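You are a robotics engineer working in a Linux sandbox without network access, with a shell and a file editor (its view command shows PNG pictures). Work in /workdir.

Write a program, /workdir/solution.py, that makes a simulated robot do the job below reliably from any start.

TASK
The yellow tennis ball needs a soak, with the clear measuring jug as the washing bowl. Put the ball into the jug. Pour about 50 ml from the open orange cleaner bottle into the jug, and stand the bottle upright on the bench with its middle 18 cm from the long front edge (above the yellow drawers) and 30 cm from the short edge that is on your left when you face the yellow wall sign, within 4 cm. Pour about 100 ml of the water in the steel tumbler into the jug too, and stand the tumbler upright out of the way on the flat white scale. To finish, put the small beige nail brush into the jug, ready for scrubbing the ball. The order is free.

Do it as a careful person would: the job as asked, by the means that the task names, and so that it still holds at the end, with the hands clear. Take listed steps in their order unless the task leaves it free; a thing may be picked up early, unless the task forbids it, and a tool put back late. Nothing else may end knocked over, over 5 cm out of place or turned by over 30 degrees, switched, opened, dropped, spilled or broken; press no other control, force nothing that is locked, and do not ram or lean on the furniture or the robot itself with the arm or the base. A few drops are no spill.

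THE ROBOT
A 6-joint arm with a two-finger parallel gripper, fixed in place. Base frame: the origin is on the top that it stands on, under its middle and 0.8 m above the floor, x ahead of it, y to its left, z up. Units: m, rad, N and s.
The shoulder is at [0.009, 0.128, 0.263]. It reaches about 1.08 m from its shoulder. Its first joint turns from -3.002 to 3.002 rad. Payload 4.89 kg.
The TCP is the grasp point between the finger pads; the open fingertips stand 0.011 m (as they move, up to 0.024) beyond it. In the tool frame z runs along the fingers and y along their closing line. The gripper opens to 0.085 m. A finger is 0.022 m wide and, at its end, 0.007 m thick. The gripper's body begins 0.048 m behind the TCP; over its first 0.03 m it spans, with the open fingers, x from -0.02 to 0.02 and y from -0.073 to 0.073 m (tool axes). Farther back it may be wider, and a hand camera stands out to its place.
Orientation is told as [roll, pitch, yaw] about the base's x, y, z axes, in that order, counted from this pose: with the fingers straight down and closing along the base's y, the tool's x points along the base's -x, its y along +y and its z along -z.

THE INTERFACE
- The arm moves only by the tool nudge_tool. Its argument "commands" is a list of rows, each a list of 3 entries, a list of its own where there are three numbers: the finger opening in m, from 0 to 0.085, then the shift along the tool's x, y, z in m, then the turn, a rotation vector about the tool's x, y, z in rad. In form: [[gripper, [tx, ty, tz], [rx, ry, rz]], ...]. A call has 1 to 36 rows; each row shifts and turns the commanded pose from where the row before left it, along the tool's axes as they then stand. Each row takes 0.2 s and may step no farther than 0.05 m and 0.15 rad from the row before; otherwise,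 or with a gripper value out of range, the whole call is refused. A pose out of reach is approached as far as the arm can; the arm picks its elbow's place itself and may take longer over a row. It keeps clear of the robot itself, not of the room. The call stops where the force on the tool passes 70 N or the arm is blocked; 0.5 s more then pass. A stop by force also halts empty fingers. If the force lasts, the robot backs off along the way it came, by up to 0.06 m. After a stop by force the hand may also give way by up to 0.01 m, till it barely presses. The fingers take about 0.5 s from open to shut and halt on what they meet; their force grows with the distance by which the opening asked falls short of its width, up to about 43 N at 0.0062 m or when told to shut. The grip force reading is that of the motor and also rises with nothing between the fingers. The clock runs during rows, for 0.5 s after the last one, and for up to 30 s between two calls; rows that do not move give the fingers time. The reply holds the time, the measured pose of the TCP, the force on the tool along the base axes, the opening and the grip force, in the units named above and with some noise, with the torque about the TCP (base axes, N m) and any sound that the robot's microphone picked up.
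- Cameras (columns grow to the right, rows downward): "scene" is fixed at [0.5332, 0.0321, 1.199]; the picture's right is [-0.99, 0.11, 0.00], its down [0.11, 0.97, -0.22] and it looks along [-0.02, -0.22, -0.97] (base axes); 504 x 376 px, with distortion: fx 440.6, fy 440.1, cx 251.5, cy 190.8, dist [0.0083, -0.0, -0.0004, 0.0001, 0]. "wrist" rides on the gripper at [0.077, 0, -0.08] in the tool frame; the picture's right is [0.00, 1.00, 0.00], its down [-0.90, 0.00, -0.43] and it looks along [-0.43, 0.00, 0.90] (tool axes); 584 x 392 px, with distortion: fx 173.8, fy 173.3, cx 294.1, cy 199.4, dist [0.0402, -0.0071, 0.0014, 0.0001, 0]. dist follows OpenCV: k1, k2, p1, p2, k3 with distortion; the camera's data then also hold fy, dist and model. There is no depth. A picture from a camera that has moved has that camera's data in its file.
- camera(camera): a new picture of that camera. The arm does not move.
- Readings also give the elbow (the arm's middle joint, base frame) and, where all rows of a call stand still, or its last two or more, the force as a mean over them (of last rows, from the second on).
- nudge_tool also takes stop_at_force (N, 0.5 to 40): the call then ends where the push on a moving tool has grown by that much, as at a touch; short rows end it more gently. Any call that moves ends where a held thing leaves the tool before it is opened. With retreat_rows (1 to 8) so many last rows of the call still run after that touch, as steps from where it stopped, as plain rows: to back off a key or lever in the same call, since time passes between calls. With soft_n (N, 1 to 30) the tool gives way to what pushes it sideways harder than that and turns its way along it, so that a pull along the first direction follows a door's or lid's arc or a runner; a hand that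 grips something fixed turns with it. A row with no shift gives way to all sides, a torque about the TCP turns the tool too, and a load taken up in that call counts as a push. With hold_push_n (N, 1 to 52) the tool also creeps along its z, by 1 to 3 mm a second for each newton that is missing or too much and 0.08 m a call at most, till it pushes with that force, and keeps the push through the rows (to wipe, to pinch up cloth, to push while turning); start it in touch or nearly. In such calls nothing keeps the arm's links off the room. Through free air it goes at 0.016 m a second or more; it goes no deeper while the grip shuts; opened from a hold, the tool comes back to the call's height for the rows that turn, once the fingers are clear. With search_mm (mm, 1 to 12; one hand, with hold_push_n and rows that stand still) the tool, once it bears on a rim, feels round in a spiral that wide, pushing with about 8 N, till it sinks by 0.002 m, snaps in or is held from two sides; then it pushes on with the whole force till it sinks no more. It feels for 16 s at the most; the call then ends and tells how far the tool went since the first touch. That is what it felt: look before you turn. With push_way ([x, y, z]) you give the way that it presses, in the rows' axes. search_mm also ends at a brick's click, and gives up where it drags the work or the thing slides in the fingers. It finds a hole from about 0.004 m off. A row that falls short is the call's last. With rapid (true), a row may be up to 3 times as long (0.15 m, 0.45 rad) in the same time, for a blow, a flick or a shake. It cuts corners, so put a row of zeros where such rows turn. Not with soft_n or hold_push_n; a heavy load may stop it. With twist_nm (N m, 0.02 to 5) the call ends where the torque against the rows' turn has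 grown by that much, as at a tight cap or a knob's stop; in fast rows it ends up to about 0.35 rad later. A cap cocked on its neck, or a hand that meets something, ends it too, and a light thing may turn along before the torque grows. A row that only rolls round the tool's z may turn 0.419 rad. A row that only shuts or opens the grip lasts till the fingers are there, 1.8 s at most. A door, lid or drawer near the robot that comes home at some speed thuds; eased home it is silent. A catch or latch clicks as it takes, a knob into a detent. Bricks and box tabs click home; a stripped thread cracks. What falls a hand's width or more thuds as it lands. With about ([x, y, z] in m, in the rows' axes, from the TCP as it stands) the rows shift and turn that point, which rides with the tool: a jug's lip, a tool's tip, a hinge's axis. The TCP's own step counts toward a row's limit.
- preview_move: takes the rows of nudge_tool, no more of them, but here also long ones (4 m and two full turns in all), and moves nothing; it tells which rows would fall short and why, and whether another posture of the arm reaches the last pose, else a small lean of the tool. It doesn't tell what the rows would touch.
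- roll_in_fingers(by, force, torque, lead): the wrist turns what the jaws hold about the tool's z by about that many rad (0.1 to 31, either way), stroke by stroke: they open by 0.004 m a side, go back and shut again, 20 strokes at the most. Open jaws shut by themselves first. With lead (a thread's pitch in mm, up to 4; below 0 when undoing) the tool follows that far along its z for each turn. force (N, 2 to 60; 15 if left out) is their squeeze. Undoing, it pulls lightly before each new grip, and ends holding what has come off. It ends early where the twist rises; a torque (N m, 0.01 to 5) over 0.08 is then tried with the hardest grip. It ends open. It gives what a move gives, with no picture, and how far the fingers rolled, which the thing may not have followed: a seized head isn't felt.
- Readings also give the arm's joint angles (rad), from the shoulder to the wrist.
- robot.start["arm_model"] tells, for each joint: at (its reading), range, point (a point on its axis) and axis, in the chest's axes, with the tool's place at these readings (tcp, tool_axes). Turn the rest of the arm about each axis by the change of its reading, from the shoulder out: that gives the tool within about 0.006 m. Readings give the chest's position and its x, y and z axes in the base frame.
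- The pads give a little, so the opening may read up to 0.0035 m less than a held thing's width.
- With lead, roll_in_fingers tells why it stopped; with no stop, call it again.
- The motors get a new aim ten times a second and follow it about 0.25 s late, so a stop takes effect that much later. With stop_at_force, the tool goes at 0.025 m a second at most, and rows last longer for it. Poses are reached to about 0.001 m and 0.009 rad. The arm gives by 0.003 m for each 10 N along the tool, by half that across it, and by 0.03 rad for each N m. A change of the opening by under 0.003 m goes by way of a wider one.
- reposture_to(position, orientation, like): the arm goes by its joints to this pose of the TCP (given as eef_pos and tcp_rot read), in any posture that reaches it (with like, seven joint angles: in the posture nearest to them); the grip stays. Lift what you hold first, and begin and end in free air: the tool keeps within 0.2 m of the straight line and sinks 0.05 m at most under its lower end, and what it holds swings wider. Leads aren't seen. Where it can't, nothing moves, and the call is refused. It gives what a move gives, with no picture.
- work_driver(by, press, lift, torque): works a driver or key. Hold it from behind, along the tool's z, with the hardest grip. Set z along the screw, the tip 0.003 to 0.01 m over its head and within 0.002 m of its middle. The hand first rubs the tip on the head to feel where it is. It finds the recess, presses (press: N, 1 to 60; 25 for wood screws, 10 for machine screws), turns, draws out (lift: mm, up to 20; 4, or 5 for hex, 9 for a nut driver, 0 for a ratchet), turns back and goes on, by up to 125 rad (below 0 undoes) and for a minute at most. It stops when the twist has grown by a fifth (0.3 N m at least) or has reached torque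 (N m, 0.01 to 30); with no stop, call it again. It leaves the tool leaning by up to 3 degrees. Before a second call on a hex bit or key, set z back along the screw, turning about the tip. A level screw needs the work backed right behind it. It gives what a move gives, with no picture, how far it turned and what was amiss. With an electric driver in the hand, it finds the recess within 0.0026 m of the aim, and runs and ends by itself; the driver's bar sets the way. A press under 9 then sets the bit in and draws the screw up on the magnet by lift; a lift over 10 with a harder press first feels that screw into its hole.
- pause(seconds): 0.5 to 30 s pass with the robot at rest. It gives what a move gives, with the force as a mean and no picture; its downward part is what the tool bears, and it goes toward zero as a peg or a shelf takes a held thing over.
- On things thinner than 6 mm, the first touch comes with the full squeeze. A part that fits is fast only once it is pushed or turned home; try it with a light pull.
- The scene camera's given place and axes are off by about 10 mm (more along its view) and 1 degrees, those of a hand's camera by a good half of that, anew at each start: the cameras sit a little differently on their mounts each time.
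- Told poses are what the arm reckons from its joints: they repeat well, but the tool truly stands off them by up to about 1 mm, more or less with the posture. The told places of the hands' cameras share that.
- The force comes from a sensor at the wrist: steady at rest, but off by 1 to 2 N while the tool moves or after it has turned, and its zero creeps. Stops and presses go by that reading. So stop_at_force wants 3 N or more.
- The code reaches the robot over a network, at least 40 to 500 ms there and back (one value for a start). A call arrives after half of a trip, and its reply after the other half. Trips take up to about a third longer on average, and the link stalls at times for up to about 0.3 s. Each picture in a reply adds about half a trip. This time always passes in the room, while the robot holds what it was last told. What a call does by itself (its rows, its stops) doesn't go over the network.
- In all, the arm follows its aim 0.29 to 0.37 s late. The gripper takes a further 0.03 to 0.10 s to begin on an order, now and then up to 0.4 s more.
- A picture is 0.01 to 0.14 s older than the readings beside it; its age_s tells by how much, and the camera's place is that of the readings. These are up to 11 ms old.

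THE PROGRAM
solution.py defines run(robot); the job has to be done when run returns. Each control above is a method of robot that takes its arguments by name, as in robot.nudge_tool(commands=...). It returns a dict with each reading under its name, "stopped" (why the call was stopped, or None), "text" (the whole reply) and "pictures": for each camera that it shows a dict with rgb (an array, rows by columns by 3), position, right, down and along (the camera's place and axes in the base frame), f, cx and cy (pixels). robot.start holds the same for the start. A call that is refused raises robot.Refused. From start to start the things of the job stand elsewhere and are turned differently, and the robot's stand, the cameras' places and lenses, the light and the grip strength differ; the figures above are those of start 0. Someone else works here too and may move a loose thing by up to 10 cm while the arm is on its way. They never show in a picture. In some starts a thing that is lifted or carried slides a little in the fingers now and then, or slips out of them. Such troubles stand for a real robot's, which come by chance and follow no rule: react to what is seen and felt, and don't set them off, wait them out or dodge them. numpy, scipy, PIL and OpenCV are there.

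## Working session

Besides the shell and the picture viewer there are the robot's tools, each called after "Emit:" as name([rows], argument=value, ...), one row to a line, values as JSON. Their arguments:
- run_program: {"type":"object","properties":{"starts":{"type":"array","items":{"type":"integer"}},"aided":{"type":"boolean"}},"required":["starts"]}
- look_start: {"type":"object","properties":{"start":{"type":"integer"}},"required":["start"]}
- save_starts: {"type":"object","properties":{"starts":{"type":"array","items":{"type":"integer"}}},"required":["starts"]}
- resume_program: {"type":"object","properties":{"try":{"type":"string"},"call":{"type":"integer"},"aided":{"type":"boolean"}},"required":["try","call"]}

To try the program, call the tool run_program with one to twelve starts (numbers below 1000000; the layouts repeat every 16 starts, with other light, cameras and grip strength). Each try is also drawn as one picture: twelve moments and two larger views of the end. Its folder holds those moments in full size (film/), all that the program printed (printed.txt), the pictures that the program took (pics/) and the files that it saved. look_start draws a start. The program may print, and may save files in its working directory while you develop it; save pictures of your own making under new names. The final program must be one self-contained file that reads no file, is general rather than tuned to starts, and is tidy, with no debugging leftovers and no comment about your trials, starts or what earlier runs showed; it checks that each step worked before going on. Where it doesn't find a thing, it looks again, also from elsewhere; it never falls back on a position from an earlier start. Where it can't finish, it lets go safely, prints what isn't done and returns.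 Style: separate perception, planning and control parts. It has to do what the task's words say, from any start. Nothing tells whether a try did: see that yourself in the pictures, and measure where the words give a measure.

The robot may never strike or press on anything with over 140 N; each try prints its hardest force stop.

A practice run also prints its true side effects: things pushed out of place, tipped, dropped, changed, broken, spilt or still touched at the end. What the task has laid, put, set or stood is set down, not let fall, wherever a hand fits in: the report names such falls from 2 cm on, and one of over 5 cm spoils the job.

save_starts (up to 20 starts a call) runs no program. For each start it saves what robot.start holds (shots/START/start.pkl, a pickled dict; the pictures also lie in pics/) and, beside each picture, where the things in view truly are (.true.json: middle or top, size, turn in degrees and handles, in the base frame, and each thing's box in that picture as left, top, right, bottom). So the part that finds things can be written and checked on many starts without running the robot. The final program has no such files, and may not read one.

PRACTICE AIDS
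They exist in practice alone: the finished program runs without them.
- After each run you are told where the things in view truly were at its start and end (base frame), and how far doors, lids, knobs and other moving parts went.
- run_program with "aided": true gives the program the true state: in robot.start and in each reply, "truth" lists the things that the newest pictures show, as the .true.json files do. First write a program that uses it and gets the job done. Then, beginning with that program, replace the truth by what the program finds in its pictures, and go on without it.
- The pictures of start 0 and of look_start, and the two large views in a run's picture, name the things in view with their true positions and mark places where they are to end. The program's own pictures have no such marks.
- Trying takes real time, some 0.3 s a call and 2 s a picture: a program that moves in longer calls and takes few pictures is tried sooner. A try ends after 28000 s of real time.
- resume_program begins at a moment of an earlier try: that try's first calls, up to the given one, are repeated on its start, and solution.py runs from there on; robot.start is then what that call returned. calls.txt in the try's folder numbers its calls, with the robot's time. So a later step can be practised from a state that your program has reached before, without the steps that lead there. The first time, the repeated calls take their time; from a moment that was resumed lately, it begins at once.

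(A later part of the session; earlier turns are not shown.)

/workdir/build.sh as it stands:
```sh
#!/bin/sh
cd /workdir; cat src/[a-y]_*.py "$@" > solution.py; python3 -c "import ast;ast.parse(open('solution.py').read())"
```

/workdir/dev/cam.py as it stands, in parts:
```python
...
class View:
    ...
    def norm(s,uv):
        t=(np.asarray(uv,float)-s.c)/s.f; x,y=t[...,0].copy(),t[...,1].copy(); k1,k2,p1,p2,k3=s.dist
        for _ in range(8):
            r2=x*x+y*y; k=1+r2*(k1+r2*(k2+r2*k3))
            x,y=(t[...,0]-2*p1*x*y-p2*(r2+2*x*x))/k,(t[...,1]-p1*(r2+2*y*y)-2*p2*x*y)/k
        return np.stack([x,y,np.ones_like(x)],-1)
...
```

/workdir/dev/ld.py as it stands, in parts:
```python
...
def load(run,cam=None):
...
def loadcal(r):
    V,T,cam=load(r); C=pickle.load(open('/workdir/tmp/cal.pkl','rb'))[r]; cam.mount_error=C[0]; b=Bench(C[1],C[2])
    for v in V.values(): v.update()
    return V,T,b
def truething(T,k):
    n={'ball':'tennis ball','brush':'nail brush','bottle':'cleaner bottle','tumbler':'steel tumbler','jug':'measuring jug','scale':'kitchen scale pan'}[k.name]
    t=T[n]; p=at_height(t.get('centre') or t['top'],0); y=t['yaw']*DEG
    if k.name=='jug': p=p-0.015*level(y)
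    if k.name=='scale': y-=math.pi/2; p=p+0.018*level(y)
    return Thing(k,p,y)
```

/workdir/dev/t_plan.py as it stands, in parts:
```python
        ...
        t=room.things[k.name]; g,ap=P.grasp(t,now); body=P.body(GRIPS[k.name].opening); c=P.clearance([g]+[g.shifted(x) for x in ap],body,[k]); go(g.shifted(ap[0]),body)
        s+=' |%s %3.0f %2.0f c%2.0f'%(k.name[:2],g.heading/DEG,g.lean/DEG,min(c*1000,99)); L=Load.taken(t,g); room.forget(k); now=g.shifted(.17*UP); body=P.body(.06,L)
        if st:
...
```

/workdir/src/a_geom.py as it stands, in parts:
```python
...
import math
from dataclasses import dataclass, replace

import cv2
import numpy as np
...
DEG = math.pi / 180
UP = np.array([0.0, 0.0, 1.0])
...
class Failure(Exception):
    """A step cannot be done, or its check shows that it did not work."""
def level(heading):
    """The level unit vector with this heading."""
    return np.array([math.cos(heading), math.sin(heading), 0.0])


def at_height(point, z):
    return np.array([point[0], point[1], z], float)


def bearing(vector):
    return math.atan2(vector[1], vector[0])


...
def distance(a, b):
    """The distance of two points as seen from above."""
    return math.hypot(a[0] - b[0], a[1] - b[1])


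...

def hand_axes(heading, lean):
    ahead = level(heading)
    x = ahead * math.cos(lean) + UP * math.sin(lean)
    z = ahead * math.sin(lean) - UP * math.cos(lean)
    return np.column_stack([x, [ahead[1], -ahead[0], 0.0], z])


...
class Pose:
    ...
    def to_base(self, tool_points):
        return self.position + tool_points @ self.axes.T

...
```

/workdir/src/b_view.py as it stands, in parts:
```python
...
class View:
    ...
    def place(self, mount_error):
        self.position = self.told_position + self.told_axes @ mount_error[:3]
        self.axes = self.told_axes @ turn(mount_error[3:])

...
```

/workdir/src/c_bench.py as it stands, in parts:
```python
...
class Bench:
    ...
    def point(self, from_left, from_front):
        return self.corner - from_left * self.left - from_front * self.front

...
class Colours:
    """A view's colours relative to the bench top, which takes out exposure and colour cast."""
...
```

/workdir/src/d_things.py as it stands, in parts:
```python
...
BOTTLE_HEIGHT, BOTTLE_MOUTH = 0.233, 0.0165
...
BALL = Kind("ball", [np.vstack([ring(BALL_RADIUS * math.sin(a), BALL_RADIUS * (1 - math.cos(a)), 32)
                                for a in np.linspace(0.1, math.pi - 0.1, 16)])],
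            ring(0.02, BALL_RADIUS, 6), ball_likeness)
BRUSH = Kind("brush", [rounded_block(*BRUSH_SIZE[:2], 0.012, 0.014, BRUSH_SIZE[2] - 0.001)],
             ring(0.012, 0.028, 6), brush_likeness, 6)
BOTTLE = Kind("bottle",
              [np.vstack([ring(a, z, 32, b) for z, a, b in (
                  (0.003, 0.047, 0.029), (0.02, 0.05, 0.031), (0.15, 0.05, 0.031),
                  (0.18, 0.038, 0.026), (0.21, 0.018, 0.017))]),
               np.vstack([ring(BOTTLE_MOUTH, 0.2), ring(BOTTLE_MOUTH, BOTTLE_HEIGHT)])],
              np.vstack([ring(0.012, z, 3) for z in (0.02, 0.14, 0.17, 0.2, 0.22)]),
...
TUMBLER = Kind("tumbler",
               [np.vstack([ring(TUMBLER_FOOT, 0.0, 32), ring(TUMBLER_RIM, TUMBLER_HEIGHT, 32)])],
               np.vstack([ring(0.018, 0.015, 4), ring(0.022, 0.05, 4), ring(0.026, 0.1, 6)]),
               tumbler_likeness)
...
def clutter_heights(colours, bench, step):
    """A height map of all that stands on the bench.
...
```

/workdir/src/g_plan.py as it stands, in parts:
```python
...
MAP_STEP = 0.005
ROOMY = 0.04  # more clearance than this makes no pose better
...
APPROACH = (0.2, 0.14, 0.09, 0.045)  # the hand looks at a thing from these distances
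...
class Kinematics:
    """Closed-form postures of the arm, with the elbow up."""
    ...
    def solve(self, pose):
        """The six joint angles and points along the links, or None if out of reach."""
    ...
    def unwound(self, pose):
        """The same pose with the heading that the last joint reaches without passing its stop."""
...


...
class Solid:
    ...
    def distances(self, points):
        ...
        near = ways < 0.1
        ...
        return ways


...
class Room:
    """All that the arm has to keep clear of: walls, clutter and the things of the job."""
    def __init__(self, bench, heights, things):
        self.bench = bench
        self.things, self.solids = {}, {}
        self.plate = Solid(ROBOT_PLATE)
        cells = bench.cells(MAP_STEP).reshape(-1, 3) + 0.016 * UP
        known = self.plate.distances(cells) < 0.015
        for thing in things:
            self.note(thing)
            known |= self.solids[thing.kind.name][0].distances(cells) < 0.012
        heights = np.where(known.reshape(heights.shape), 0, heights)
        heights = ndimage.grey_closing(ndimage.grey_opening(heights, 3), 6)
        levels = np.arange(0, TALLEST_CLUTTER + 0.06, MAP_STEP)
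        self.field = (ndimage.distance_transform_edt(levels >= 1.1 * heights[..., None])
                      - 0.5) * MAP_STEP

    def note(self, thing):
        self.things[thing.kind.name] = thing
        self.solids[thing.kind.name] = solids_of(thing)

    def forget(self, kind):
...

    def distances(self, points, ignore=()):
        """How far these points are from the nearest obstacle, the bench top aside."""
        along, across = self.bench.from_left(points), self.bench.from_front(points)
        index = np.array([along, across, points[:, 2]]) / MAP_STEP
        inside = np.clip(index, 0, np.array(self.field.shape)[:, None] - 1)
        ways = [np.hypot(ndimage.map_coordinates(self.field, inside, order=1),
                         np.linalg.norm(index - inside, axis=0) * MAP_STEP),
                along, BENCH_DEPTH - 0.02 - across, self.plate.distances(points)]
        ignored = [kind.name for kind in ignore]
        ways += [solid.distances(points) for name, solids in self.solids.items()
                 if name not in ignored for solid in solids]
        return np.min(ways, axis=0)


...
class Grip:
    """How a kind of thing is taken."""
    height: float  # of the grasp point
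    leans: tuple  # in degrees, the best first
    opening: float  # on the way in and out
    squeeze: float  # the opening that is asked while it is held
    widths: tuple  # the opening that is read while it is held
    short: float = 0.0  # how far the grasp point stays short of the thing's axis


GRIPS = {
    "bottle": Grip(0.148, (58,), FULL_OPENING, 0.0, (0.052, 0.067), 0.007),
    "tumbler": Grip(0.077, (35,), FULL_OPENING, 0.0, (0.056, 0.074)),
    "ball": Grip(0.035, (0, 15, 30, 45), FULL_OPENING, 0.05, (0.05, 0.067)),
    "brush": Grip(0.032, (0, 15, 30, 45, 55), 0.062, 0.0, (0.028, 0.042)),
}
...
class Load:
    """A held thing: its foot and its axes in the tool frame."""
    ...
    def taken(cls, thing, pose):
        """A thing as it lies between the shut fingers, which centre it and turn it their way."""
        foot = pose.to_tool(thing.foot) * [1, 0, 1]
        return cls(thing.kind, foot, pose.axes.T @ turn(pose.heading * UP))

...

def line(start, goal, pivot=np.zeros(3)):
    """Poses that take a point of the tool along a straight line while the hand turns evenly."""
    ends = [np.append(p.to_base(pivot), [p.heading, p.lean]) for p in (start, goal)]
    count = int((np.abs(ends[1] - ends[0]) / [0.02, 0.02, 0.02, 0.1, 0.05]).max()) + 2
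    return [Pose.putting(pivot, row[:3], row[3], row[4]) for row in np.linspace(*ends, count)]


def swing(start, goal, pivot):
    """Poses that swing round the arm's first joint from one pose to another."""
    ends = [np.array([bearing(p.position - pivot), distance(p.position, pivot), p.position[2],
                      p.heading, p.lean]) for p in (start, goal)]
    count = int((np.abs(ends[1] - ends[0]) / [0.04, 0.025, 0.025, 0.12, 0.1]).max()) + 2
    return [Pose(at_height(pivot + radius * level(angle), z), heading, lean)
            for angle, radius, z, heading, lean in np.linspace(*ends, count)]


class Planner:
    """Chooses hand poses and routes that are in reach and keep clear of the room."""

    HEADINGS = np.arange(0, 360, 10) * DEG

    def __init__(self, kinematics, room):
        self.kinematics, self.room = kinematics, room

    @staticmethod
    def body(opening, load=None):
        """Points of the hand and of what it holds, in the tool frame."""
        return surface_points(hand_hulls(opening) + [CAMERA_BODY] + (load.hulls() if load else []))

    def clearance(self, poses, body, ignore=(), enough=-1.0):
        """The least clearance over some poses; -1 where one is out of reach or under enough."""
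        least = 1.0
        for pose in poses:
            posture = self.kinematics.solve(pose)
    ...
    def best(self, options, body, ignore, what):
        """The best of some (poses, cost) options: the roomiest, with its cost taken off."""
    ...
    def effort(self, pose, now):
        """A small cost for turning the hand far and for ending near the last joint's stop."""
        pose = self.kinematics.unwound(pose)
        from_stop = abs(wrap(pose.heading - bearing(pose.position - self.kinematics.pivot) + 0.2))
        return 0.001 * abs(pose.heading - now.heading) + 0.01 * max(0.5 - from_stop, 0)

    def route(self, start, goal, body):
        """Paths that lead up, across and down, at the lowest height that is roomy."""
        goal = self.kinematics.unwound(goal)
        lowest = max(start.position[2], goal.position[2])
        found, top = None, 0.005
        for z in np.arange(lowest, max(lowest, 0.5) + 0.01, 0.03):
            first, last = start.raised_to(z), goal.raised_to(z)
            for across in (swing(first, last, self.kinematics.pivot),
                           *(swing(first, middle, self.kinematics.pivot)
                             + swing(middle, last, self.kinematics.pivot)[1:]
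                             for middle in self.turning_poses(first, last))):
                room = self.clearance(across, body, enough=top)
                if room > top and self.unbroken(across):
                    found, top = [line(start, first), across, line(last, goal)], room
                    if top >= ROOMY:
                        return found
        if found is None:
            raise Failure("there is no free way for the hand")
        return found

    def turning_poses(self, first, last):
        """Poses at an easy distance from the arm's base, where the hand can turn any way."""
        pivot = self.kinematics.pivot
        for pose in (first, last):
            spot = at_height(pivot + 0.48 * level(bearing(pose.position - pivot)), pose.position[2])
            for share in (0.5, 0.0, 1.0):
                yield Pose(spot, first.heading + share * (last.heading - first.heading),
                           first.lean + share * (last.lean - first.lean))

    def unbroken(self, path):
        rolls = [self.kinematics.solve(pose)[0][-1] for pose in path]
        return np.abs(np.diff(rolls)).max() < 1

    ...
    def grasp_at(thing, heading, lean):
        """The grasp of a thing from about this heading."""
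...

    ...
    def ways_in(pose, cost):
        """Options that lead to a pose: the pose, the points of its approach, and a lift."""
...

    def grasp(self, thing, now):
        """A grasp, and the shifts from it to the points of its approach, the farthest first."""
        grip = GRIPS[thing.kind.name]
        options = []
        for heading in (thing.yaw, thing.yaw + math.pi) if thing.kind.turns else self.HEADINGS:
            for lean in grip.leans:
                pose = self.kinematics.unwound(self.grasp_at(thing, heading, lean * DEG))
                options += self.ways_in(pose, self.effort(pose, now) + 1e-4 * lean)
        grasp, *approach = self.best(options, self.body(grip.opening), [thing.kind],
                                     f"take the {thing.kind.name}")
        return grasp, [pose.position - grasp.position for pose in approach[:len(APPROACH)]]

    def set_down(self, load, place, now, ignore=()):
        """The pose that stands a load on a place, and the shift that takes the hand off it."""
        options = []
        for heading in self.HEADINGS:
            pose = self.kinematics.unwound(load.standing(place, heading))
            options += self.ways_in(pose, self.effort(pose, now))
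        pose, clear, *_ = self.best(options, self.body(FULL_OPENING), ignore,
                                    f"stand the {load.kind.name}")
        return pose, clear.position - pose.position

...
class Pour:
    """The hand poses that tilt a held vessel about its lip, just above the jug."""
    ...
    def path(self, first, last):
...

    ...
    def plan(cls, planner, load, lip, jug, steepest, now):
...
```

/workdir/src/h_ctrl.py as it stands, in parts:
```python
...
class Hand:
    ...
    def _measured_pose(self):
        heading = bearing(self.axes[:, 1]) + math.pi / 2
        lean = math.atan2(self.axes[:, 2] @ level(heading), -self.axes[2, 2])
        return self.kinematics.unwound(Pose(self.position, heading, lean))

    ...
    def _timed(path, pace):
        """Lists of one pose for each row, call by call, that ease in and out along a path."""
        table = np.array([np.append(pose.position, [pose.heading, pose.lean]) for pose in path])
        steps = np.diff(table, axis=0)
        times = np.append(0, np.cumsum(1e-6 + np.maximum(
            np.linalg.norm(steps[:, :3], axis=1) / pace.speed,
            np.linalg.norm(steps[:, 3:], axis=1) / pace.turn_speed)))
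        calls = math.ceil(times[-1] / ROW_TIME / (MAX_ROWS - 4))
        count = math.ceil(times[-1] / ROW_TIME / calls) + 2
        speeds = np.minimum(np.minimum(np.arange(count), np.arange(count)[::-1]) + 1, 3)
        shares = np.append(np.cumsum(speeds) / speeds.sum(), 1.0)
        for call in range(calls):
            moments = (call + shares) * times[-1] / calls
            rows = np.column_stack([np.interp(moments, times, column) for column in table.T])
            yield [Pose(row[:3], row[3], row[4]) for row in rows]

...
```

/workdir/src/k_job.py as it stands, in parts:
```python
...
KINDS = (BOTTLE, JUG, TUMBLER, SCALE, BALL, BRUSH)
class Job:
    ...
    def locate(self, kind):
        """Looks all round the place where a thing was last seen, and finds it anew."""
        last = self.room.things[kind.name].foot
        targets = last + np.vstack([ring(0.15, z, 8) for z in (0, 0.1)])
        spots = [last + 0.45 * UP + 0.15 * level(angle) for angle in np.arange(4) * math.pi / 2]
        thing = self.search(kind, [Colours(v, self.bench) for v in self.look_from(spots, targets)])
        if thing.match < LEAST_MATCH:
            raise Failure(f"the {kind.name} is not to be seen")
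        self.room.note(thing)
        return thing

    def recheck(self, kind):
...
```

View /workdir/tmp/a.png

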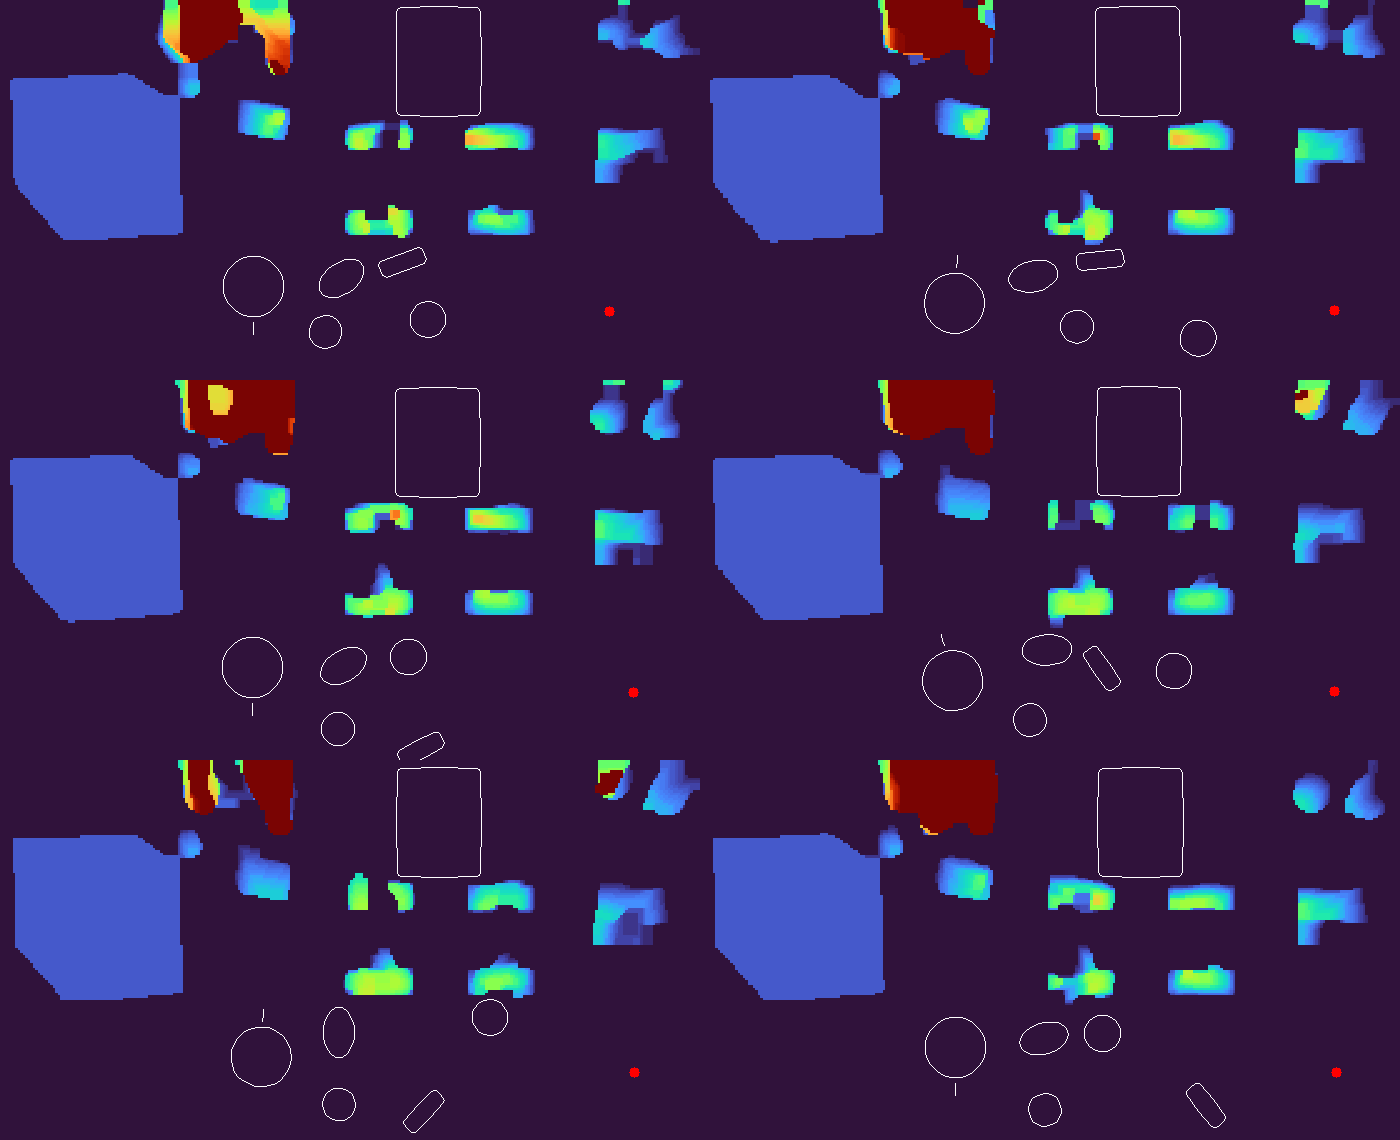

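```bash
cd /workdir && cat > /tmp/q.py <<'E'
exec(open('/workdir/dev/ld.py').read())
V,T,b=loadcal('013_start3')
for n,t in T.items(): print(n,{k:v for k,v in t.items() if k not in('name','box')})
kin=Kinematics(pickle.load(open('/workdir/shots/0/start.pkl','rb'))); print(kin.ranges,kin.hand_length,kin.wrist_link,kin.side_offset,kin.upper_arm,kin.forearm)
for r in ['013_start3','013_start4','013_start6','013_start7']:
    V,T,b=loadcal(r); C=[Colours(v,b) for v in V.values()]
    th=[truething(T,k) for k in KINDS]; room=Room(b,clutter_heights(C,b,MAP_STEP),th); P=Planner(kin,room); t=room.things['bottle']
    for h in (t.yaw,t.yaw+math.pi):
      for lean in (58,50,40):
        g=kin.unwound(P.grasp_at(t,h,lean*DEG)); s=kin.solve(g)
        print(r,round(g.heading/DEG),lean,None if s is None else ((s[0]/DEG).round(),'links',round((room.distances(s[1])-.06).min()*1000),round(s[1][:,2].min()*1000-60),'hand',round(room.distances(g.to_base(P.body(.085)),[BOTTLE]).min()*1000)),[[round(P.clearance([p],P.body(.085),[BOTTLE])*1000) for p in ps] for ps,c in P.ways_in(g,0)][:1])
E
python3 /tmp/q.py
```

```text
tennis ball {'centre': [0.524, 0.03, 0.033], 'size': [0.066, 0.066, 0.066], 'yaw': -57.0, 'tilt': 0, 'foot_top_z': [0.0, 0.066]}
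measuring jug {'centre': [0.768, -0.033, 0.073], 'size': [0.173, 0.12, 0.145], 'yaw': -94.0, 'tilt': 0, 'foot_top_z': [0.0, 0.145], 'handles': [[0.762, -0.113, 0.08]]}
cleaner bottle {'centre': [0.611, -0.071, 0.124], 'size': [0.1, 0.062, 0.248], 'yaw': 12.0, 'tilt': 0, 'foot_top_z': [0.0, 0.248]}
cleaning bench top {'top': [0.58, -0.24, 0.0], 'size': [0.72, 1.36], 'yaw': 90.0}
steel tumbler {'centre': [0.282, 0.054, 0.053], 'size': [0.072, 0.07, 0.106], 'yaw': 116.0, 'tilt': 0, 'foot_top_z': [0.0, 0.106]}
kitchen scale pan {'top': [0.4, -0.518, 0.018], 'size': [0.146, 0.14], 'yaw': -180.0}
nail brush {'centre': [0.477, -0.103, 0.017], 'size': [0.095, 0.036, 0.034], 'yaw': 6.0, 'tilt': 0, 'foot_top_z': [0.0, 0.034]}
spray bottle trigger {'centre': [0.72, -0.483, 0.225], 'handles': [[0.72, -0.476, 0.22]], 'moves': 'turns', 'axis': [-1.0, 0.0, 0.0], 'pivot': [0.72, -0.487, 0.248], 'now': -0.0, 'shut_open': [0.0, 20.0]}
short five kilo dumbbell {'centre': [0.52, -0.26, 0.073], 'size': [0.132, 0.199, 0.132], 'yaw': -180.0, 'tilt': 0, 'foot_top_z': [0.007, 0.139]}
short two and a half kilo dumbbell {'centre': [0.28, -0.26, 0.059], 'size': [0.108, 0.181, 0.108], 'yaw': -180.0, 'tilt': 0, 'foot_top_z': [0.005, 0.113]}
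kitchen scale tare button {'centre': [0.345, -0.414, 0.019], 'handles': [[0.345, -0.414, 0.021]], 'moves': 'slides', 'axis': [0.0, 0.0, -1.0], 'now': -0.0, 'shut_open': [0.0, 0.002]}
kitchen scale {'centre': [0.4, -0.5, 0.009], 'size': [0.17, 0.22, 0.018], 'yaw': -180.0, 'tilt': 0, 'foot_top_z': [0.0, 0.018]}
surface spray bottle {'centre': [0.72, -0.52, 0.135], 'size': [0.111, 0.058, 0.27], 'yaw': -90.0, 'tilt': 0, 'foot_top_z': [0.0, 0.27]}
sponge {'centre': [0.75, -0.38, 0.016], 'corners': [[0.701, -0.401, 0.003], [0.789, -0.417, 0.003], [0.799, -0.358, 0.017], [0.711, -0.342, 0.029]], 'top_z': 0.032}
drawn wet wipe {'centre': [0.743, -0.226, 0.013], 'corners': [[0.706, -0.202, 0.017], [0.758, -0.276, 0.002], [0.797, -0.239, 0.0], [0.727, -0.186, 0.023]], 'top_z': 0.034, 'own_corners': [[0.76, -0.233, 0.0], [0.734, -0.197, 0.001], [0.758, -0.276, 0.002], [0.797, -0.239, 0.0]], 'lies_open': 0.19}
sports drink bottle {'centre': [0.88, -0.55, 0.118], 'size': [0.066, 0.066, 0.235], 'yaw': -180.0, 'tilt': 0, 'foot_top_z': [0.0, 0.235]}
lid {'centre': [0.9, -0.45, 0.012], 'size': [0.04, 0.04, 0.024], 'yaw': 90.0, 'tilt': 0, 'foot_top_z': [0.0, 0.024]}
[[-2.88706  2.88706]
 [-1.57806  1.87477]
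 [ 0.4      2.78234]
 [-1.07192  4.68475]
 [-2.88706  2.88706]
 [-2.97433  2.97433]] 0.2420315300000001 0.09997502999999999 0.13400336000000002 0.4249991057134197 0.39195193467821027
013_start3 12 58 (array([-40.,  38., 142., 224.,  48., 146.]), 'links', -1, 146, 'hand', 15) [[-1, 65, 47, 49, 32, 20, 44, 76, 101]]
013_start3 12 50 (array([-38.,  30., 141., 209.,  54., 143.]), 'links', 28, 183, 'hand', 22) [[22, 100, 76, 60, 36, 28, 42, 85, 100]]
013_start3 12 40 (array([-34.,  23., 138., 191.,  62., 141.]), 'links', 27, 204, 'hand', 32) [[27, 125, 84, 59, 42, 32, 48, 94, 102]]
013_start3 192 58 (array([-12.,  52.,  63.,  59., 110., -13.]), 'links', 24, 169, 'hand', 13) [[13, -1000, 44, 42, 39, 21, 50, 44, 87]]
013_start3 192 50 (array([-13.,  47.,  70.,  70., 109., -17.]), 'links', 40, 186, 'hand', 24) [[24, -1000, 57, 47, 42, 32, 42, 45, 100]]
013_start3 192 40 (array([-14.,  41.,  79.,  82., 106., -20.]), 'links', 27, 204, 'hand', 28) [[27, 100, 71, 41, 50, 40, 48, 56, 101]]
013_start4 17 58 (array([-44.,  36., 144., 218.,  42., 137.]), 'links', 19, 155, 'hand', 31) [[19, 80, 43, 45, 40, 40, 50, 76, 127]]
013_start4 17 50 (array([-41.,  28., 143., 204.,  50., 134.]), 'links', 43, 186, 'hand', 36) [[36, 109, 78, 62, 47, 48, 42, 85, 129]]
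013_start4 17 40 (array([-37.,  21., 140., 187.,  59., 134.]), 'links', 27, 204, 'hand', 41) [[27, 140, 97, 77, 50, 40, 48, 94, 129]]
013_start4 197 58 (array([-11.,  49.,  69.,  63., 113., -16.]), 'links', 24, 169, 'hand', 21) [[21, -1000, 49, 44, 42, 25, 50, 40, 91]]
013_start4 197 50 (array([-12.,  44.,  76.,  73., 112., -19.]), 'links', 41, 186, 'hand', 27) [[27, 98, 47, 45, 44, 32, 40, 43, 104]]
013_start4 197 40 (array([-13.,  38.,  84.,  86., 109., -24.]), 'links', 27, 204, 'hand', 38) [[27, 100, 66, 49, 46, 40, 44, 67, 117]]
013_start6 211 58 (array([ -6.,  46.,  76.,  70., 121., -22.]), 'links', 24, 169, 'hand', 28) [[24, 80, 45, 41, 39, 33, 50, 44, 88]]
013_start6 211 50 (array([ -7.,  41.,  82.,  80., 118., -27.]), 'links', 40, 186, 'hand', 35) [[35, 95, 44, 42, 44, 36, 42, 41, 102]]
013_start6 211 40 (array([ -9.,  36.,  89.,  92., 114., -33.]), 'links', 28, 204, 'hand', 42) [[28, 100, 63, 46, 43, 40, 41, 64, 115]]
013_start6 31 58 (array([-46.,  30., 142., 193.,  34., 114.]), 'links', 7, 169, 'hand', 22) [[7, 124, 85, 56, 35, 22, 50, 76, 129]]
013_start6 31 50 (array([-43.,  24., 141., 184.,  43., 115.]), 'links', 23, 186, 'hand', 33) [[23, 124, 83, 60, 42, 37, 42, 85, 131]]
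013_start6 31 40 (array([-38.,  19., 138., 173.,  53., 116.]), 'links', 27, 204, 'hand', 46) [[27, 124, 82, 67, 50, 40, 48, 94, 131]]
013_start7 183 58 (array([-16.,  50.,  68.,  61., 106., -10.]), 'links', 24, 169, 'hand', 31) [[24, -1000, 46, 40, 40, 32, 50, 45, 91]]
013_start7 183 50 (array([-17.,  44.,  74.,  70., 105., -13.]), 'links', 41, 186, 'hand', 34) [[34, -1000, 45, 43, 47, 41, 42, 44, 106]]
013_start7 183 40 (array([-17.,  38.,  83.,  83., 103., -16.]), 'links', 27, 204, 'hand', 33) [[27, 101, 64, 47, 45, 40, 44, 67, 119]]
013_start7 3 58 (array([-41.,  40., 146., 235.,  54., 153.]), 'links', 23, 141, 'hand', 6) [[6, 44, 47, 41, 32, 16, 42, 63, 109]]
013_start7 3 50 (array([-39.,  31., 145., 218.,  59., 150.]), 'links', 44, 177, 'hand', 8) [[8, 72, 46, 44, 36, 20, 42, 85, 135]]
013_start7 3 40 (array([-35.,  22., 142., 198.,  67., 149.]), 'links', 28, 204, 'hand', 12) [[12, 119, 93, 59, 38, 26, 48, 92, 135]]
```

```bash
cd /workdir && python3 - <<'E'
import re
def sub(f,a,b,n=1):
    s=open(f).read(); assert a in s,(f,a); open(f,'w').write(s.replace(a,b) if n==0 else s.replace(a,b,n))
f='src/a_geom.py'
s=open(f).read(); i=s.index('def hand_axes')
s=s[:i]+'''def hand_axes(heading, lean, cant=0.0):
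    ahead, right = level(heading), level(heading - math.pi / 2)
    up = UP * math.cos(cant) + right * math.sin(cant)
    return np.column_stack([ahead * math.cos(lean) + up * math.sin(lean),
                            right * math.cos(cant) - UP * math.sin(cant),
                            ahead * math.sin(lean) - up * math.cos(lean)])


@dataclass(frozen=True)
class Pose:
    """A hand pose.

    The fingers lean from straight down toward the heading, and the camera rides on that side.
    The cant tips the closing line out of the level.
    """
    position: np.ndarray
    heading: float
    lean: float
    cant: float = 0.0

    @classmethod
    def putting(cls, tool_point, place, *angles):
        """The pose that brings a point which rides with the tool to a place."""
        return cls(place - hand_axes(*angles) @ tool_point, *angles)

    @classmethod
    def from_axes(cls, position, axes):
        heading = bearing(axes[:, 1]) + math.pi / 2
        x, _, z = level(heading) @ axes
        return cls(position, heading, math.atan2(z, x), -math.asin(axes[2, 1]))

    @property
    def angles(self):
        return np.array([self.heading, self.lean, self.cant])

    @property
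    def axes(self):
        return hand_axes(self.heading, self.lean, self.cant)

    def to_base(self, tool_points):
        return self.position + tool_points @ self.axes.T

    def to_tool(self, points):
        return (points - self.position) @ self.axes

    def shifted(self, shift):
        return replace(self, position=self.position + shift)

    def backed_off(self, way, slope):
        """Moved up and back along a line that leans by the slope from the vertical."""
        return self.shifted(-way * hand_axes(self.heading, slope, self.cant)[:, 2])

    def raised_to(self, z):
        return replace(self, position=at_height(self.position, max(z, self.position[2])))
'''
open(f,'w').write(s)
f='src/g_plan.py'
s=open(f).read()
i=s.index('def line(start'); j=s.index('class Planner')
s=s[:i]+'''def line(start, goal, pivot=np.zeros(3)):
    """Poses that take a point of the tool along a straight line while the hand turns evenly."""
    ends = [np.append(pose.to_base(pivot), pose.angles) for pose in (start, goal)]
    count = int((np.abs(ends[1] - ends[0]) / [0.02, 0.02, 0.02, 0.1, 0.05, 0.05]).max()) + 2
    return [Pose.putting(pivot, row[:3], *row[3:]) for row in np.linspace(*ends, count)]


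def swing(start, goal, pivot):
    """Poses that swing round the arm's first joint from one pose to another."""
    ends = [np.array([bearing(p.position - pivot), distance(p.position, pivot), p.position[2],
                      *p.angles]) for p in (start, goal)]
    count = int((np.abs(ends[1] - ends[0]) / [0.04, 0.025, 0.025, 0.12, 0.1, 0.1]).max()) + 2
    return [Pose(at_height(pivot + radius * level(angle), z), *angles)
            for angle, radius, z, *angles in np.linspace(*ends, count)]


'''+s[j:]
i=s.index('    def route(self'); j=s.index('    def unbroken')
s=s[:i]+'''    def route(self, start, goal, body):
        """Paths that lead up, across and down, at the lowest height that is roomy."""
        goal = self.kinematics.unwound(goal)
        at_ends = min(self.clearance([pose], body) for pose in (start, goal))
        found, top = None, min(0.005, at_ends - 0.005)
        for z in np.arange(min(start.position[2], goal.position[2]), 0.6, 0.03):
            first, last = start.raised_to(z), goal.raised_to(z)
            up, down = line(start, first), line(last, goal)
            if self.clearance(up + down, body) < min(0.01, at_ends - 0.003):
                break
            for across in self.crossings(first, last):
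                room = self.clearance(across, body, enough=top)
                if room > max(top, -1) and self.unbroken(across):
                    found, top = [up, across, down], room
                    if top >= ROOMY:
                        return found
        if found is None:
            raise Failure("there is no free way for the hand")
        return found

    def crossings(self, first, last):
        """A plain swing, and swings by way of a distance at which the hand can turn any way."""
        pivot = self.kinematics.pivot
        yield swing(first, last, pivot)
        z = max(first.position[2], last.position[2])
        for pose in (first, last):
            spot = at_height(pivot + 0.48 * level(bearing(pose.position - pivot)), z)
            for share in (0.5, 0.0, 1.0):
                middle = Pose(spot, *(first.angles + share * (last.angles - first.angles)))
                yield swing(first, middle, pivot) + swing(middle, last, pivot)[1:]

'''+s[j:]
i=s.index('    @staticmethod\n    def grasp_at'); j=s.index('    @staticmethod\n    def ways_in')
s=s[:i]+s[j:]
i=s.index('    def grasp(self'); j=s.index('    def set_down')
s=s[:i]+'''    def grasp(self, thing, now):
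        """A grasp, and the shifts from it to the points of its approach, the farthest first."""
        grip = GRIPS[thing.kind.name]
        headings = (thing.yaw, thing.yaw + math.pi) if thing.kind.turns else self.HEADINGS
        options = []
        for heading, lean, cant, short in product(headings, grip.leans, grip.cants, grip.shorts):
            height = grip.height + 2e-4 * abs(cant)
            pose = self.kinematics.unwound(Pose(thing.foot + height * UP - short * level(heading),
                                                heading, lean * DEG, cant * DEG))
            options += self.ways_in(pose, self.effort(pose, now) + 0.3 * abs(short)
                                    + 2e-4 * abs(lean - grip.leans[0]) + 7e-4 * abs(cant))
        grasp, *approach = self.best(options, self.body(grip.opening), [thing.kind],
                                     f"take the {thing.kind.name}")
        return grasp, [pose.position - grasp.position for pose in approach[:len(APPROACH)]]

'''+s[j:]
s=s.replace('''    short: float = 0.0  # how far the grasp point stays short of the thing's axis
''','''    shorts: tuple = (0.0,)  # how far the grasp point may stay short of the thing's axis
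    cants: tuple = (0,)  # in degrees
''').replace("(0.052, 0.067), 0.007)","(0.052, 0.067), (0.007,))").replace('''Grip(0.032, (0, 15, 30, 45, 55), 0.062, 0.0, (0.028, 0.042)),''','''Grip(0.032, (0, 15, 30, 45), 0.056, 0.0, (0.028, 0.044), (0.0, 0.02, -0.02),
                  (0, 12, -12, 24, -24)),''')
s=s.replace('''        foot = pose.to_tool(thing.foot) * [1, 0, 1]
''','''        pose = replace(pose, cant=0.0)
        foot = pose.to_tool(thing.foot) * [1, 0, 1]
''')
open(f,'w').write(s)
sub('src/a_geom.py','from dataclasses import dataclass, replace\n','from dataclasses import dataclass, replace\nfrom itertools import product\n')
f='src/h_ctrl.py'
sub(f,'''        heading = bearing(self.axes[:, 1]) + math.pi / 2
        lean = math.atan2(self.axes[:, 2] @ level(heading), -self.axes[2, 2])
        return self.kinematics.unwound(Pose(self.position, heading, lean))''','''        return self.kinematics.unwound(Pose.from_axes(self.position, self.axes))''')
sub(f,"np.append(pose.position, [pose.heading, pose.lean]) for pose in path","np.append(pose.position, pose.angles) for pose in path")
sub(f,"Pose(row[:3], row[3], row[4]) for row in rows","Pose(row[:3], *row[3:]) for row in rows")
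sub(f,'''        if len(path) == 2 and np.allclose(path[0].to_base(UP), path[1].to_base(UP), atol=1e-4) \\
                and abs(path[0].heading - path[1].heading) < 1e-4:
            return False
''','''        if (np.allclose(path[0].position, path[-1].position, atol=1e-4)
                and np.allclose(path[0].angles, path[-1].angles, atol=1e-4)):
            return False
''')
sub('src/k_job.py','''                self.room.note(thing)
                grasp = self.planner.grasp_at(thing, grasp.heading, grasp.lean)
''','''                grasp = grasp.shifted(thing.foot - self.room.things[kind.name].foot)
                self.room.note(thing)
''')
sub('dev/t_plan.py',"s+=' |%s %3.0f %2.0f c%2.0f'%(k.name[:2],g.heading/DEG,g.lean/DEG,min(c*1000,99))","s+=' |%s %3.0f %2.0f %.0f %.0f c%2.0f'%(k.name[:2],g.heading/DEG,g.lean/DEG,g.cant/DEG,distance(g.position,t.foot)*1000,min(c*1000,99))")
E
python3 dev/t_plan.py
```

```text
t0 |bo 270 58 0 7 c33 p270 0.34 s 60 c46 0.34 |tu  70 35 0 0 c40 p 70 0.27 s-30 c45 0.39 |ba   0 45 0 0 c45 r 20 0.21 |br 105  0 0 20 c36 r110 0.23 3s
t1 |bo 102 58 0 7 c25 p100 0.34 s340 c21 0.34 |tu 330 35 0 0 c44 p330 0.27 s300 c40 0.27 |ba 230  0 0 0 c41 r230 0.21 |br 259  0 0 0 c45 r260 0.20 2s
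t2 |bo 215 58 0 7 c24 p230 0.34 s280 c40 0.34 |tu 280 35 0 0 c48 p280 0.27 s210 c43 0.30 |ba 200  0 0 0 c43 r200 0.21 |br 200  0 0 0 c 0 r200 0.23 2s
t3 |bo  12 58 0 7 c-1 p 50 0.34 s 50 c45 0.34 |tu 100 35 0 0 c42 p100 0.27 s-20 c32 0.27 |ba  20  0 0 0 c43 r 20 0.21 |br   6 15 0 0 c 0 r 20 0.23 2s
t4 |bo  17 58 0 7 c19 p 10 0.34 s 60 c49 0.34 |tu 250 35 0 0 c46 p250 0.27 s220 c43 0.27 |ba 220  0 0 0 c46 r220 0.21 |br 128 30 0 0 c42 r130 0.20 2s
t5 |bo 298 58 0 7 c41 p300 0.34 s 60 c46 0.34 |tu  60 35 0 0 c41 p 60 0.27 s-30 c43 0.27 |ba 270 45 0 0 c40 r270 0.21 |br 227 30 0 0 c51 r230 0.20 2s
t6 |bo 211 58 0 7 c24 FAIL there is no free way for the hand 1s
t7 |bo 183 58 0 7 c24 p250 0.34 s 60 c49 0.34 |tu 110 35 0 0 c45 p110 0.27 s210 c43 0.27 |ba 210  0 0 0 c43 r210 0.21 |br 125  0 0 0 c49 r130 0.20 2s
t8 |bo 286 58 0 7 c33 p290 0.34 s280 c40 0.34 |tu 280 35 0 0 c48 p280 0.27 s260 c46 0.27 |ba 260  0 0 0 c50 r260 0.21 |br 272 45 0 0 c46 r270 0.20 2s
t9 |bo  90 58 0 7 c40 p 90 0.34 s 60 c48 0.34 |tu 110 35 0 0 c47 p110 0.27 s210 c43 0.27 |ba 230  0 0 0 c44 r230 0.21 |br 217  0 0 0 c51 r220 0.20 2s
10 |bo 270 58 0 7 c33 p270 0.34 s280 c46 0.34 |tu 280 35 0 0 c48 p280 0.27 s-20 c34 0.36 |ba 120  0 0 0 c41 r120 0.21 |br 274 45 0 20 c45 r270 0.23 2s
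11 |bo 284 58 0 7 c43 p280 0.34 s 60 c41 0.34 |tu  70 35 0 0 c42 p 70 0.27 s-30 c40 0.27 |ba  30  0 0 0 c42 r 30 0.21 |br 174  0 0 0 c40 r170 0.20 2s
13 |bo 270 58 0 7 c20 p270 0.34 s 60 c49 0.34 |tu 250 35 0 0 c14 p250 0.27 s250 c46 0.27 |ba 250  0 0 0 c41 r250 0.21 |br 227  0 0 0 c52 r230 0.20 2s
14 |bo 270 58 0 7 c33 p270 0.34 s280 c45 0.34 |tu 280 35 0 0 c48 p280 0.27 s250 c43 0.30 |ba   0  0 0 0 c22 r 20 0.21 |br  45  0 0 0 c44 r 40 0.20 2s
15 |bo 235 58 0 7 c17 p230 0.34 s280 c40 0.34 |tu 280 35 0 0 c48 p280 0.27 s260 c41 0.27 |ba 260  0 0 0 c46 r260 0.21 |br 246 45 0 0 c44 r250 0.20 2s
```

```bash
cd /workdir && cat > /tmp/q.py <<'E'
exec(open('/workdir/dev/ld.py').read())
kin=Kinematics(pickle.load(open('/workdir/shots/0/start.pkl','rb')))
def setup(r):
    V,T,b=loadcal(r); C=[Colours(v,b) for v in V.values()]
    th=[truething(T,k) for k in KINDS]; room=Room(b,clutter_heights(C,b,MAP_STEP),th); return b,room,Planner(kin,room)
b,room,P=setup('013_start3')
for k in (BOTTLE,TUMBLER,BALL): room.forget(k)
t=room.things['brush']; body=P.body(.056)
for lean,cant,sh in ((0,0,0),(15,0,.02),(30,0,.02),(0,24,0),(0,-24,0),(15,-24,.02),(15,24,.02)):
    g=Pose(t.foot+(.032+2e-4*abs(cant))*UP-sh*level(t.yaw),t.yaw,lean*DEG,cant*DEG); p=g.to_base(body); d=room.distances(p,[BRUSH]); i=d.argmin()
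    print(lean,cant,sh,round(d[i]*1000),p[i].round(3),body[i].round(3),'minz',p[:,2].min().round(4))
b,room,P=setup('013_start6'); t=room.things['bottle']; now=Pose(np.array([.3,0,.45]),math.pi,0.4)
g,ap=P.grasp(t,now); L=Load.taken(t,g); room.forget(BOTTLE); now=g.shifted(.17*UP); body=P.body(.06,L)
p=Pour.plan(P,L,np.array([BOTTLE_MOUTH,0,BOTTLE_HEIGHT]),room.things['jug'],100*DEG,now); print(p.heading/DEG,p.pose(0),now,P.clearance([now],body),P.clearance([p.pose(0)],body))
for z in (.32,.36,.4,.44): print(z,[round(P.clearance(c,body),3) for c in P.crossings(now.raised_to(z),p.pose(0).raised_to(z))])
d,cl=P.set_down(L,b.point(.3,.18),p.pose(0)); print(d); now=p.pose(0)
for z in (.32,.36,.4,.44): print(z,[round(P.clearance(c,body),3) for c in P.crossings(now.raised_to(z),d.raised_to(z))])
E
python3 /tmp/q.py
```

```text
0 0 0 0 [ 0.471 -0.147  0.051] [-0.011  0.043 -0.019] minz 0.011
15 0 0.02 1 [ 0.454 -0.173  0.096] [ 0.007  0.067 -0.065] minz 0.0089
30 0 0.02 1 [ 0.457 -0.167  0.065] [ 0.01   0.061 -0.032] minz 0.0083
0 24 0 0 [ 0.491 -0.131  0.018] [0.011 0.034 0.005] minz 0.003
0 -24 0 0 [ 0.487 -0.136  0.038] [0.007 0.031 0.013] minz 0.003
15 -24 0.02 0 [ 0.476 -0.136  0.032] [0.011 0.028 0.021] minz 0.001
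15 24 0.02 0 [ 0.49  -0.155  0.163] [ 0.062 -0.003 -0.125] minz 0.001
239.99999999999997 Pose(position=array([ 0.78775  , -0.0192561,  0.31     ]), heading=np.float64(4.1887902047863905), lean=1.0122909661567112, cant=0.0) Pose(position=array([ 0.59400017, -0.04939473,  0.318     ]), heading=3.6826447217080354, lean=1.0122909661567112, cant=0.0) 0.06700000000000002 0.019999999999999962
0.32 [np.float64(0.03), np.float64(0.03), np.float64(0.03), np.float64(0.03), np.float64(0.03), np.float64(0.03), np.float64(0.03)]
0.36 [-1.0, -1.0, -1.0, -1.0, -1.0, -1.0, -1.0]
0.4 [-1.0, -1.0, -1.0, -1.0, -1.0, -1.0, -1.0]
0.44 [-1.0, -1.0, -1.0, -1.0, -1.0, -1.0, -1.0]
Pose(position=array([ 0.97260586, -0.05157785,  0.148     ]), heading=np.float64(1.2217304763960306), lean=1.0122909661567112, cant=0.0)
0.32 [-1.0, -1.0, -1.0, -1.0, -1.0, -1.0, -1.0]
0.36 [-1.0, -1.0, -1.0, -1.0, -1.0, -1.0, -1.0]
0.4 [-1.0, -1.0, -1.0, -1.0, -1.0, -1.0, -1.0]
0.44 [-1.0, -1.0, -1.0, -1.0, -1.0, -1.0, -1.0]
```

```bash
cd /workdir && cat > dev/ed.py <<'E'
def sub(f,a,b):
    f='/workdir/'+f; s=open(f).read(); assert s.count(a)>=1,(f,a); open(f,'w').write(s.replace(a,b,1))
def between(f,a,b,new):
    f='/workdir/'+f; s=open(f).read(); i=s.index(a); j=s.index(b,i) if b else len(s); open(f,'w').write(s[:i]+new+s[j:])
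E
python3 - <<'E'
exec(open('/workdir/dev/ed.py').read())
f='src/g_plan.py'
between(f,'    def crossings','    def unbroken','''    def crossings(self, first, last):
        """A plain swing, and swings by way of a distance at which the hand can turn any way."""
        pivot = self.kinematics.pivot
        z = max(first.position[2], last.position[2])
        inner = [replace(pose, position=at_height(
            pivot + 0.5 * level(bearing(pose.position - pivot)), z)) for pose in (first, last)]
        turned = [Pose(pose.position, *other.angles) for pose, other in zip(inner, inner[::-1])]
        for stops in ([], turned[:1], turned[1:], inner):
            poses = [first, *stops, last]
            yield [first] + [pose for a, b in zip(poses, poses[1:])
                             for pose in swing(a, b, pivot)[1:]]

''')
sub(f,"known |= self.solids[thing.kind.name][0].distances(cells) < 0.012","margin = 0.025 if thing.kind.name in GRIPS else 0.012\n            known |= self.solids[thing.kind.name][0].distances(cells) < margin")
between(f,"        self.field = (ndimage","\n    def note",'''        free = levels >= 1.1 * heights[..., None]
        self.field = MAP_STEP * np.where(free, ndimage.distance_transform_edt(free) - 0.5,
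                                         0.5 - ndimage.distance_transform_edt(~free))
''')
sub(f,'''        ways = [np.hypot(ndimage.map_coordinates(self.field, inside, order=1),
                         np.linalg.norm(index - inside, axis=0) * MAP_STEP),
''','''        mapped = ndimage.map_coordinates(self.field, inside, order=1)
        beyond = np.linalg.norm(index - inside, axis=0) * MAP_STEP
        ways = [np.where(beyond > 0, np.hypot(mapped, beyond), mapped),
''')
sub(f,"return 0.001 * abs(pose.heading","return 0.002 * abs(pose.heading")
E
python3 dev/t_plan.py; ./build.sh dev/wrap.py
```

```text
t0 |bo 270 58 0 7 c33 p270 0.34 s 60 c46 0.34 |tu  70 35 0 0 c40 p 70 0.27 s-30 c45 0.39 |ba   0 45 0 0 c45 r 20 0.21 |br 105  0 0 20 c36 r110 0.23 2s
t1 |bo 102 58 0 7 c25 p100 0.34 s340 c21 0.34 |tu 330 35 0 0 c44 p330 0.27 s300 c40 0.27 |ba 230  0 0 0 c41 r230 0.21 |br 259  0 0 0 c45 r260 0.20 2s
t2 |bo 215 58 0 7 c24 p230 0.34 s280 c40 0.34 |tu 280 35 0 0 c48 p280 0.27 s210 c43 0.30 |ba 200  0 0 0 c43 r200 0.21 |br 200  0 0 20 c-2 r200 0.23 2s
t3 |bo  12 58 0 7 c-1 p 10 0.34 s 50 c45 0.34 |tu 100 35 0 0 c42 p100 0.27 s-20 c32 0.27 |ba  20  0 0 0 c43 r 20 0.21 |br   6  0 -24 0 c-2 r 20 0.24 2s
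t4 |bo 197 58 0 7 c21 p240 0.32 s 60 c49 0.31 |tu 240 35 0 0 c40 p240 0.27 s220 c43 0.30 |ba 220  0 0 0 c46 r220 0.21 |br 128 30 0 0 c42 r130 0.20 2s
t5 |bo 298 58 0 7 c41 p300 0.34 s 60 c46 0.34 |tu  60 35 0 0 c41 p 60 0.27 s-30 c43 0.27 |ba 270 45 0 0 c40 r270 0.21 |br 227 30 0 0 c51 r230 0.20 2s
t6 |bo 211 58 0 7 c24 p240 0.32 s 70 c57 0.31 |tu 230 35 0 0 c40 p230 0.27 s190 c33 0.30 |ba 190  0 0 0 c41 r190 0.21 |br 207  0 0 0 c52 r210 0.20 2s
t7 |bo 183 58 0 7 c24 p250 0.34 s 60 c49 0.34 |tu 110 35 0 0 c45 p110 0.27 s210 c43 0.30 |ba 210  0 0 0 c43 r210 0.21 |br 125  0 0 0 c49 r130 0.20 2s
t8 |bo 286 58 0 7 c33 p290 0.34 s280 c40 0.34 |tu 280 35 0 0 c48 p280 0.27 s260 c46 0.27 |ba 260  0 0 0 c50 r260 0.21 |br 272 45 0 0 c46 r270 0.20 2s
t9 |bo  90 58 0 7 c40 p 90 0.34 s 60 c48 0.34 |tu 110 35 0 0 c47 p110 0.27 s210 c43 0.27 |ba 230  0 0 0 c44 r230 0.21 |br 217  0 0 0 c51 r220 0.20 2s
10 |bo 270 58 0 7 c33 p270 0.34 s280 c46 0.34 |tu 280 35 0 0 c48 p280 0.27 s190 c29 0.27 |ba 190  0 0 0 c41 r190 0.21 |br 274 45 0 20 c45 r270 0.23 3s
11 |bo 284 58 0 7 c43 p280 0.34 s 60 c41 0.34 |tu  70 35 0 0 c42 p 70 0.27 s-30 c40 0.27 |ba  30  0 0 0 c42 r 30 0.21 |br 174  0 0 0 c40 r170 0.20 2s
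13 |bo 270 58 0 7 c20 p270 0.34 s 60 c49 0.34 |tu 250 35 0 0 c19 p250 0.27 s250 c46 0.27 |ba 250  0 0 0 c41 r250 0.21 |br 227  0 0 0 c52 r230 0.20 2s
14 |bo 270 58 0 7 c33 p270 0.34 s280 c45 0.34 |tu 280 35 0 0 c48 p280 0.27 s250 c43 0.30 |ba 310  0 0 0 c17 r310 0.21 |br 225  0 0 0 c44 r220 0.20 2s
15 |bo 235 58 0 7 c17 p230 0.34 s280 c40 0.34 |tu 280 35 0 0 c48 p280 0.27 s260 c41 0.27 |ba 260  0 0 0 c46 r260 0.21 |br 246 45 0 0 c44 r250 0.20 2s
```

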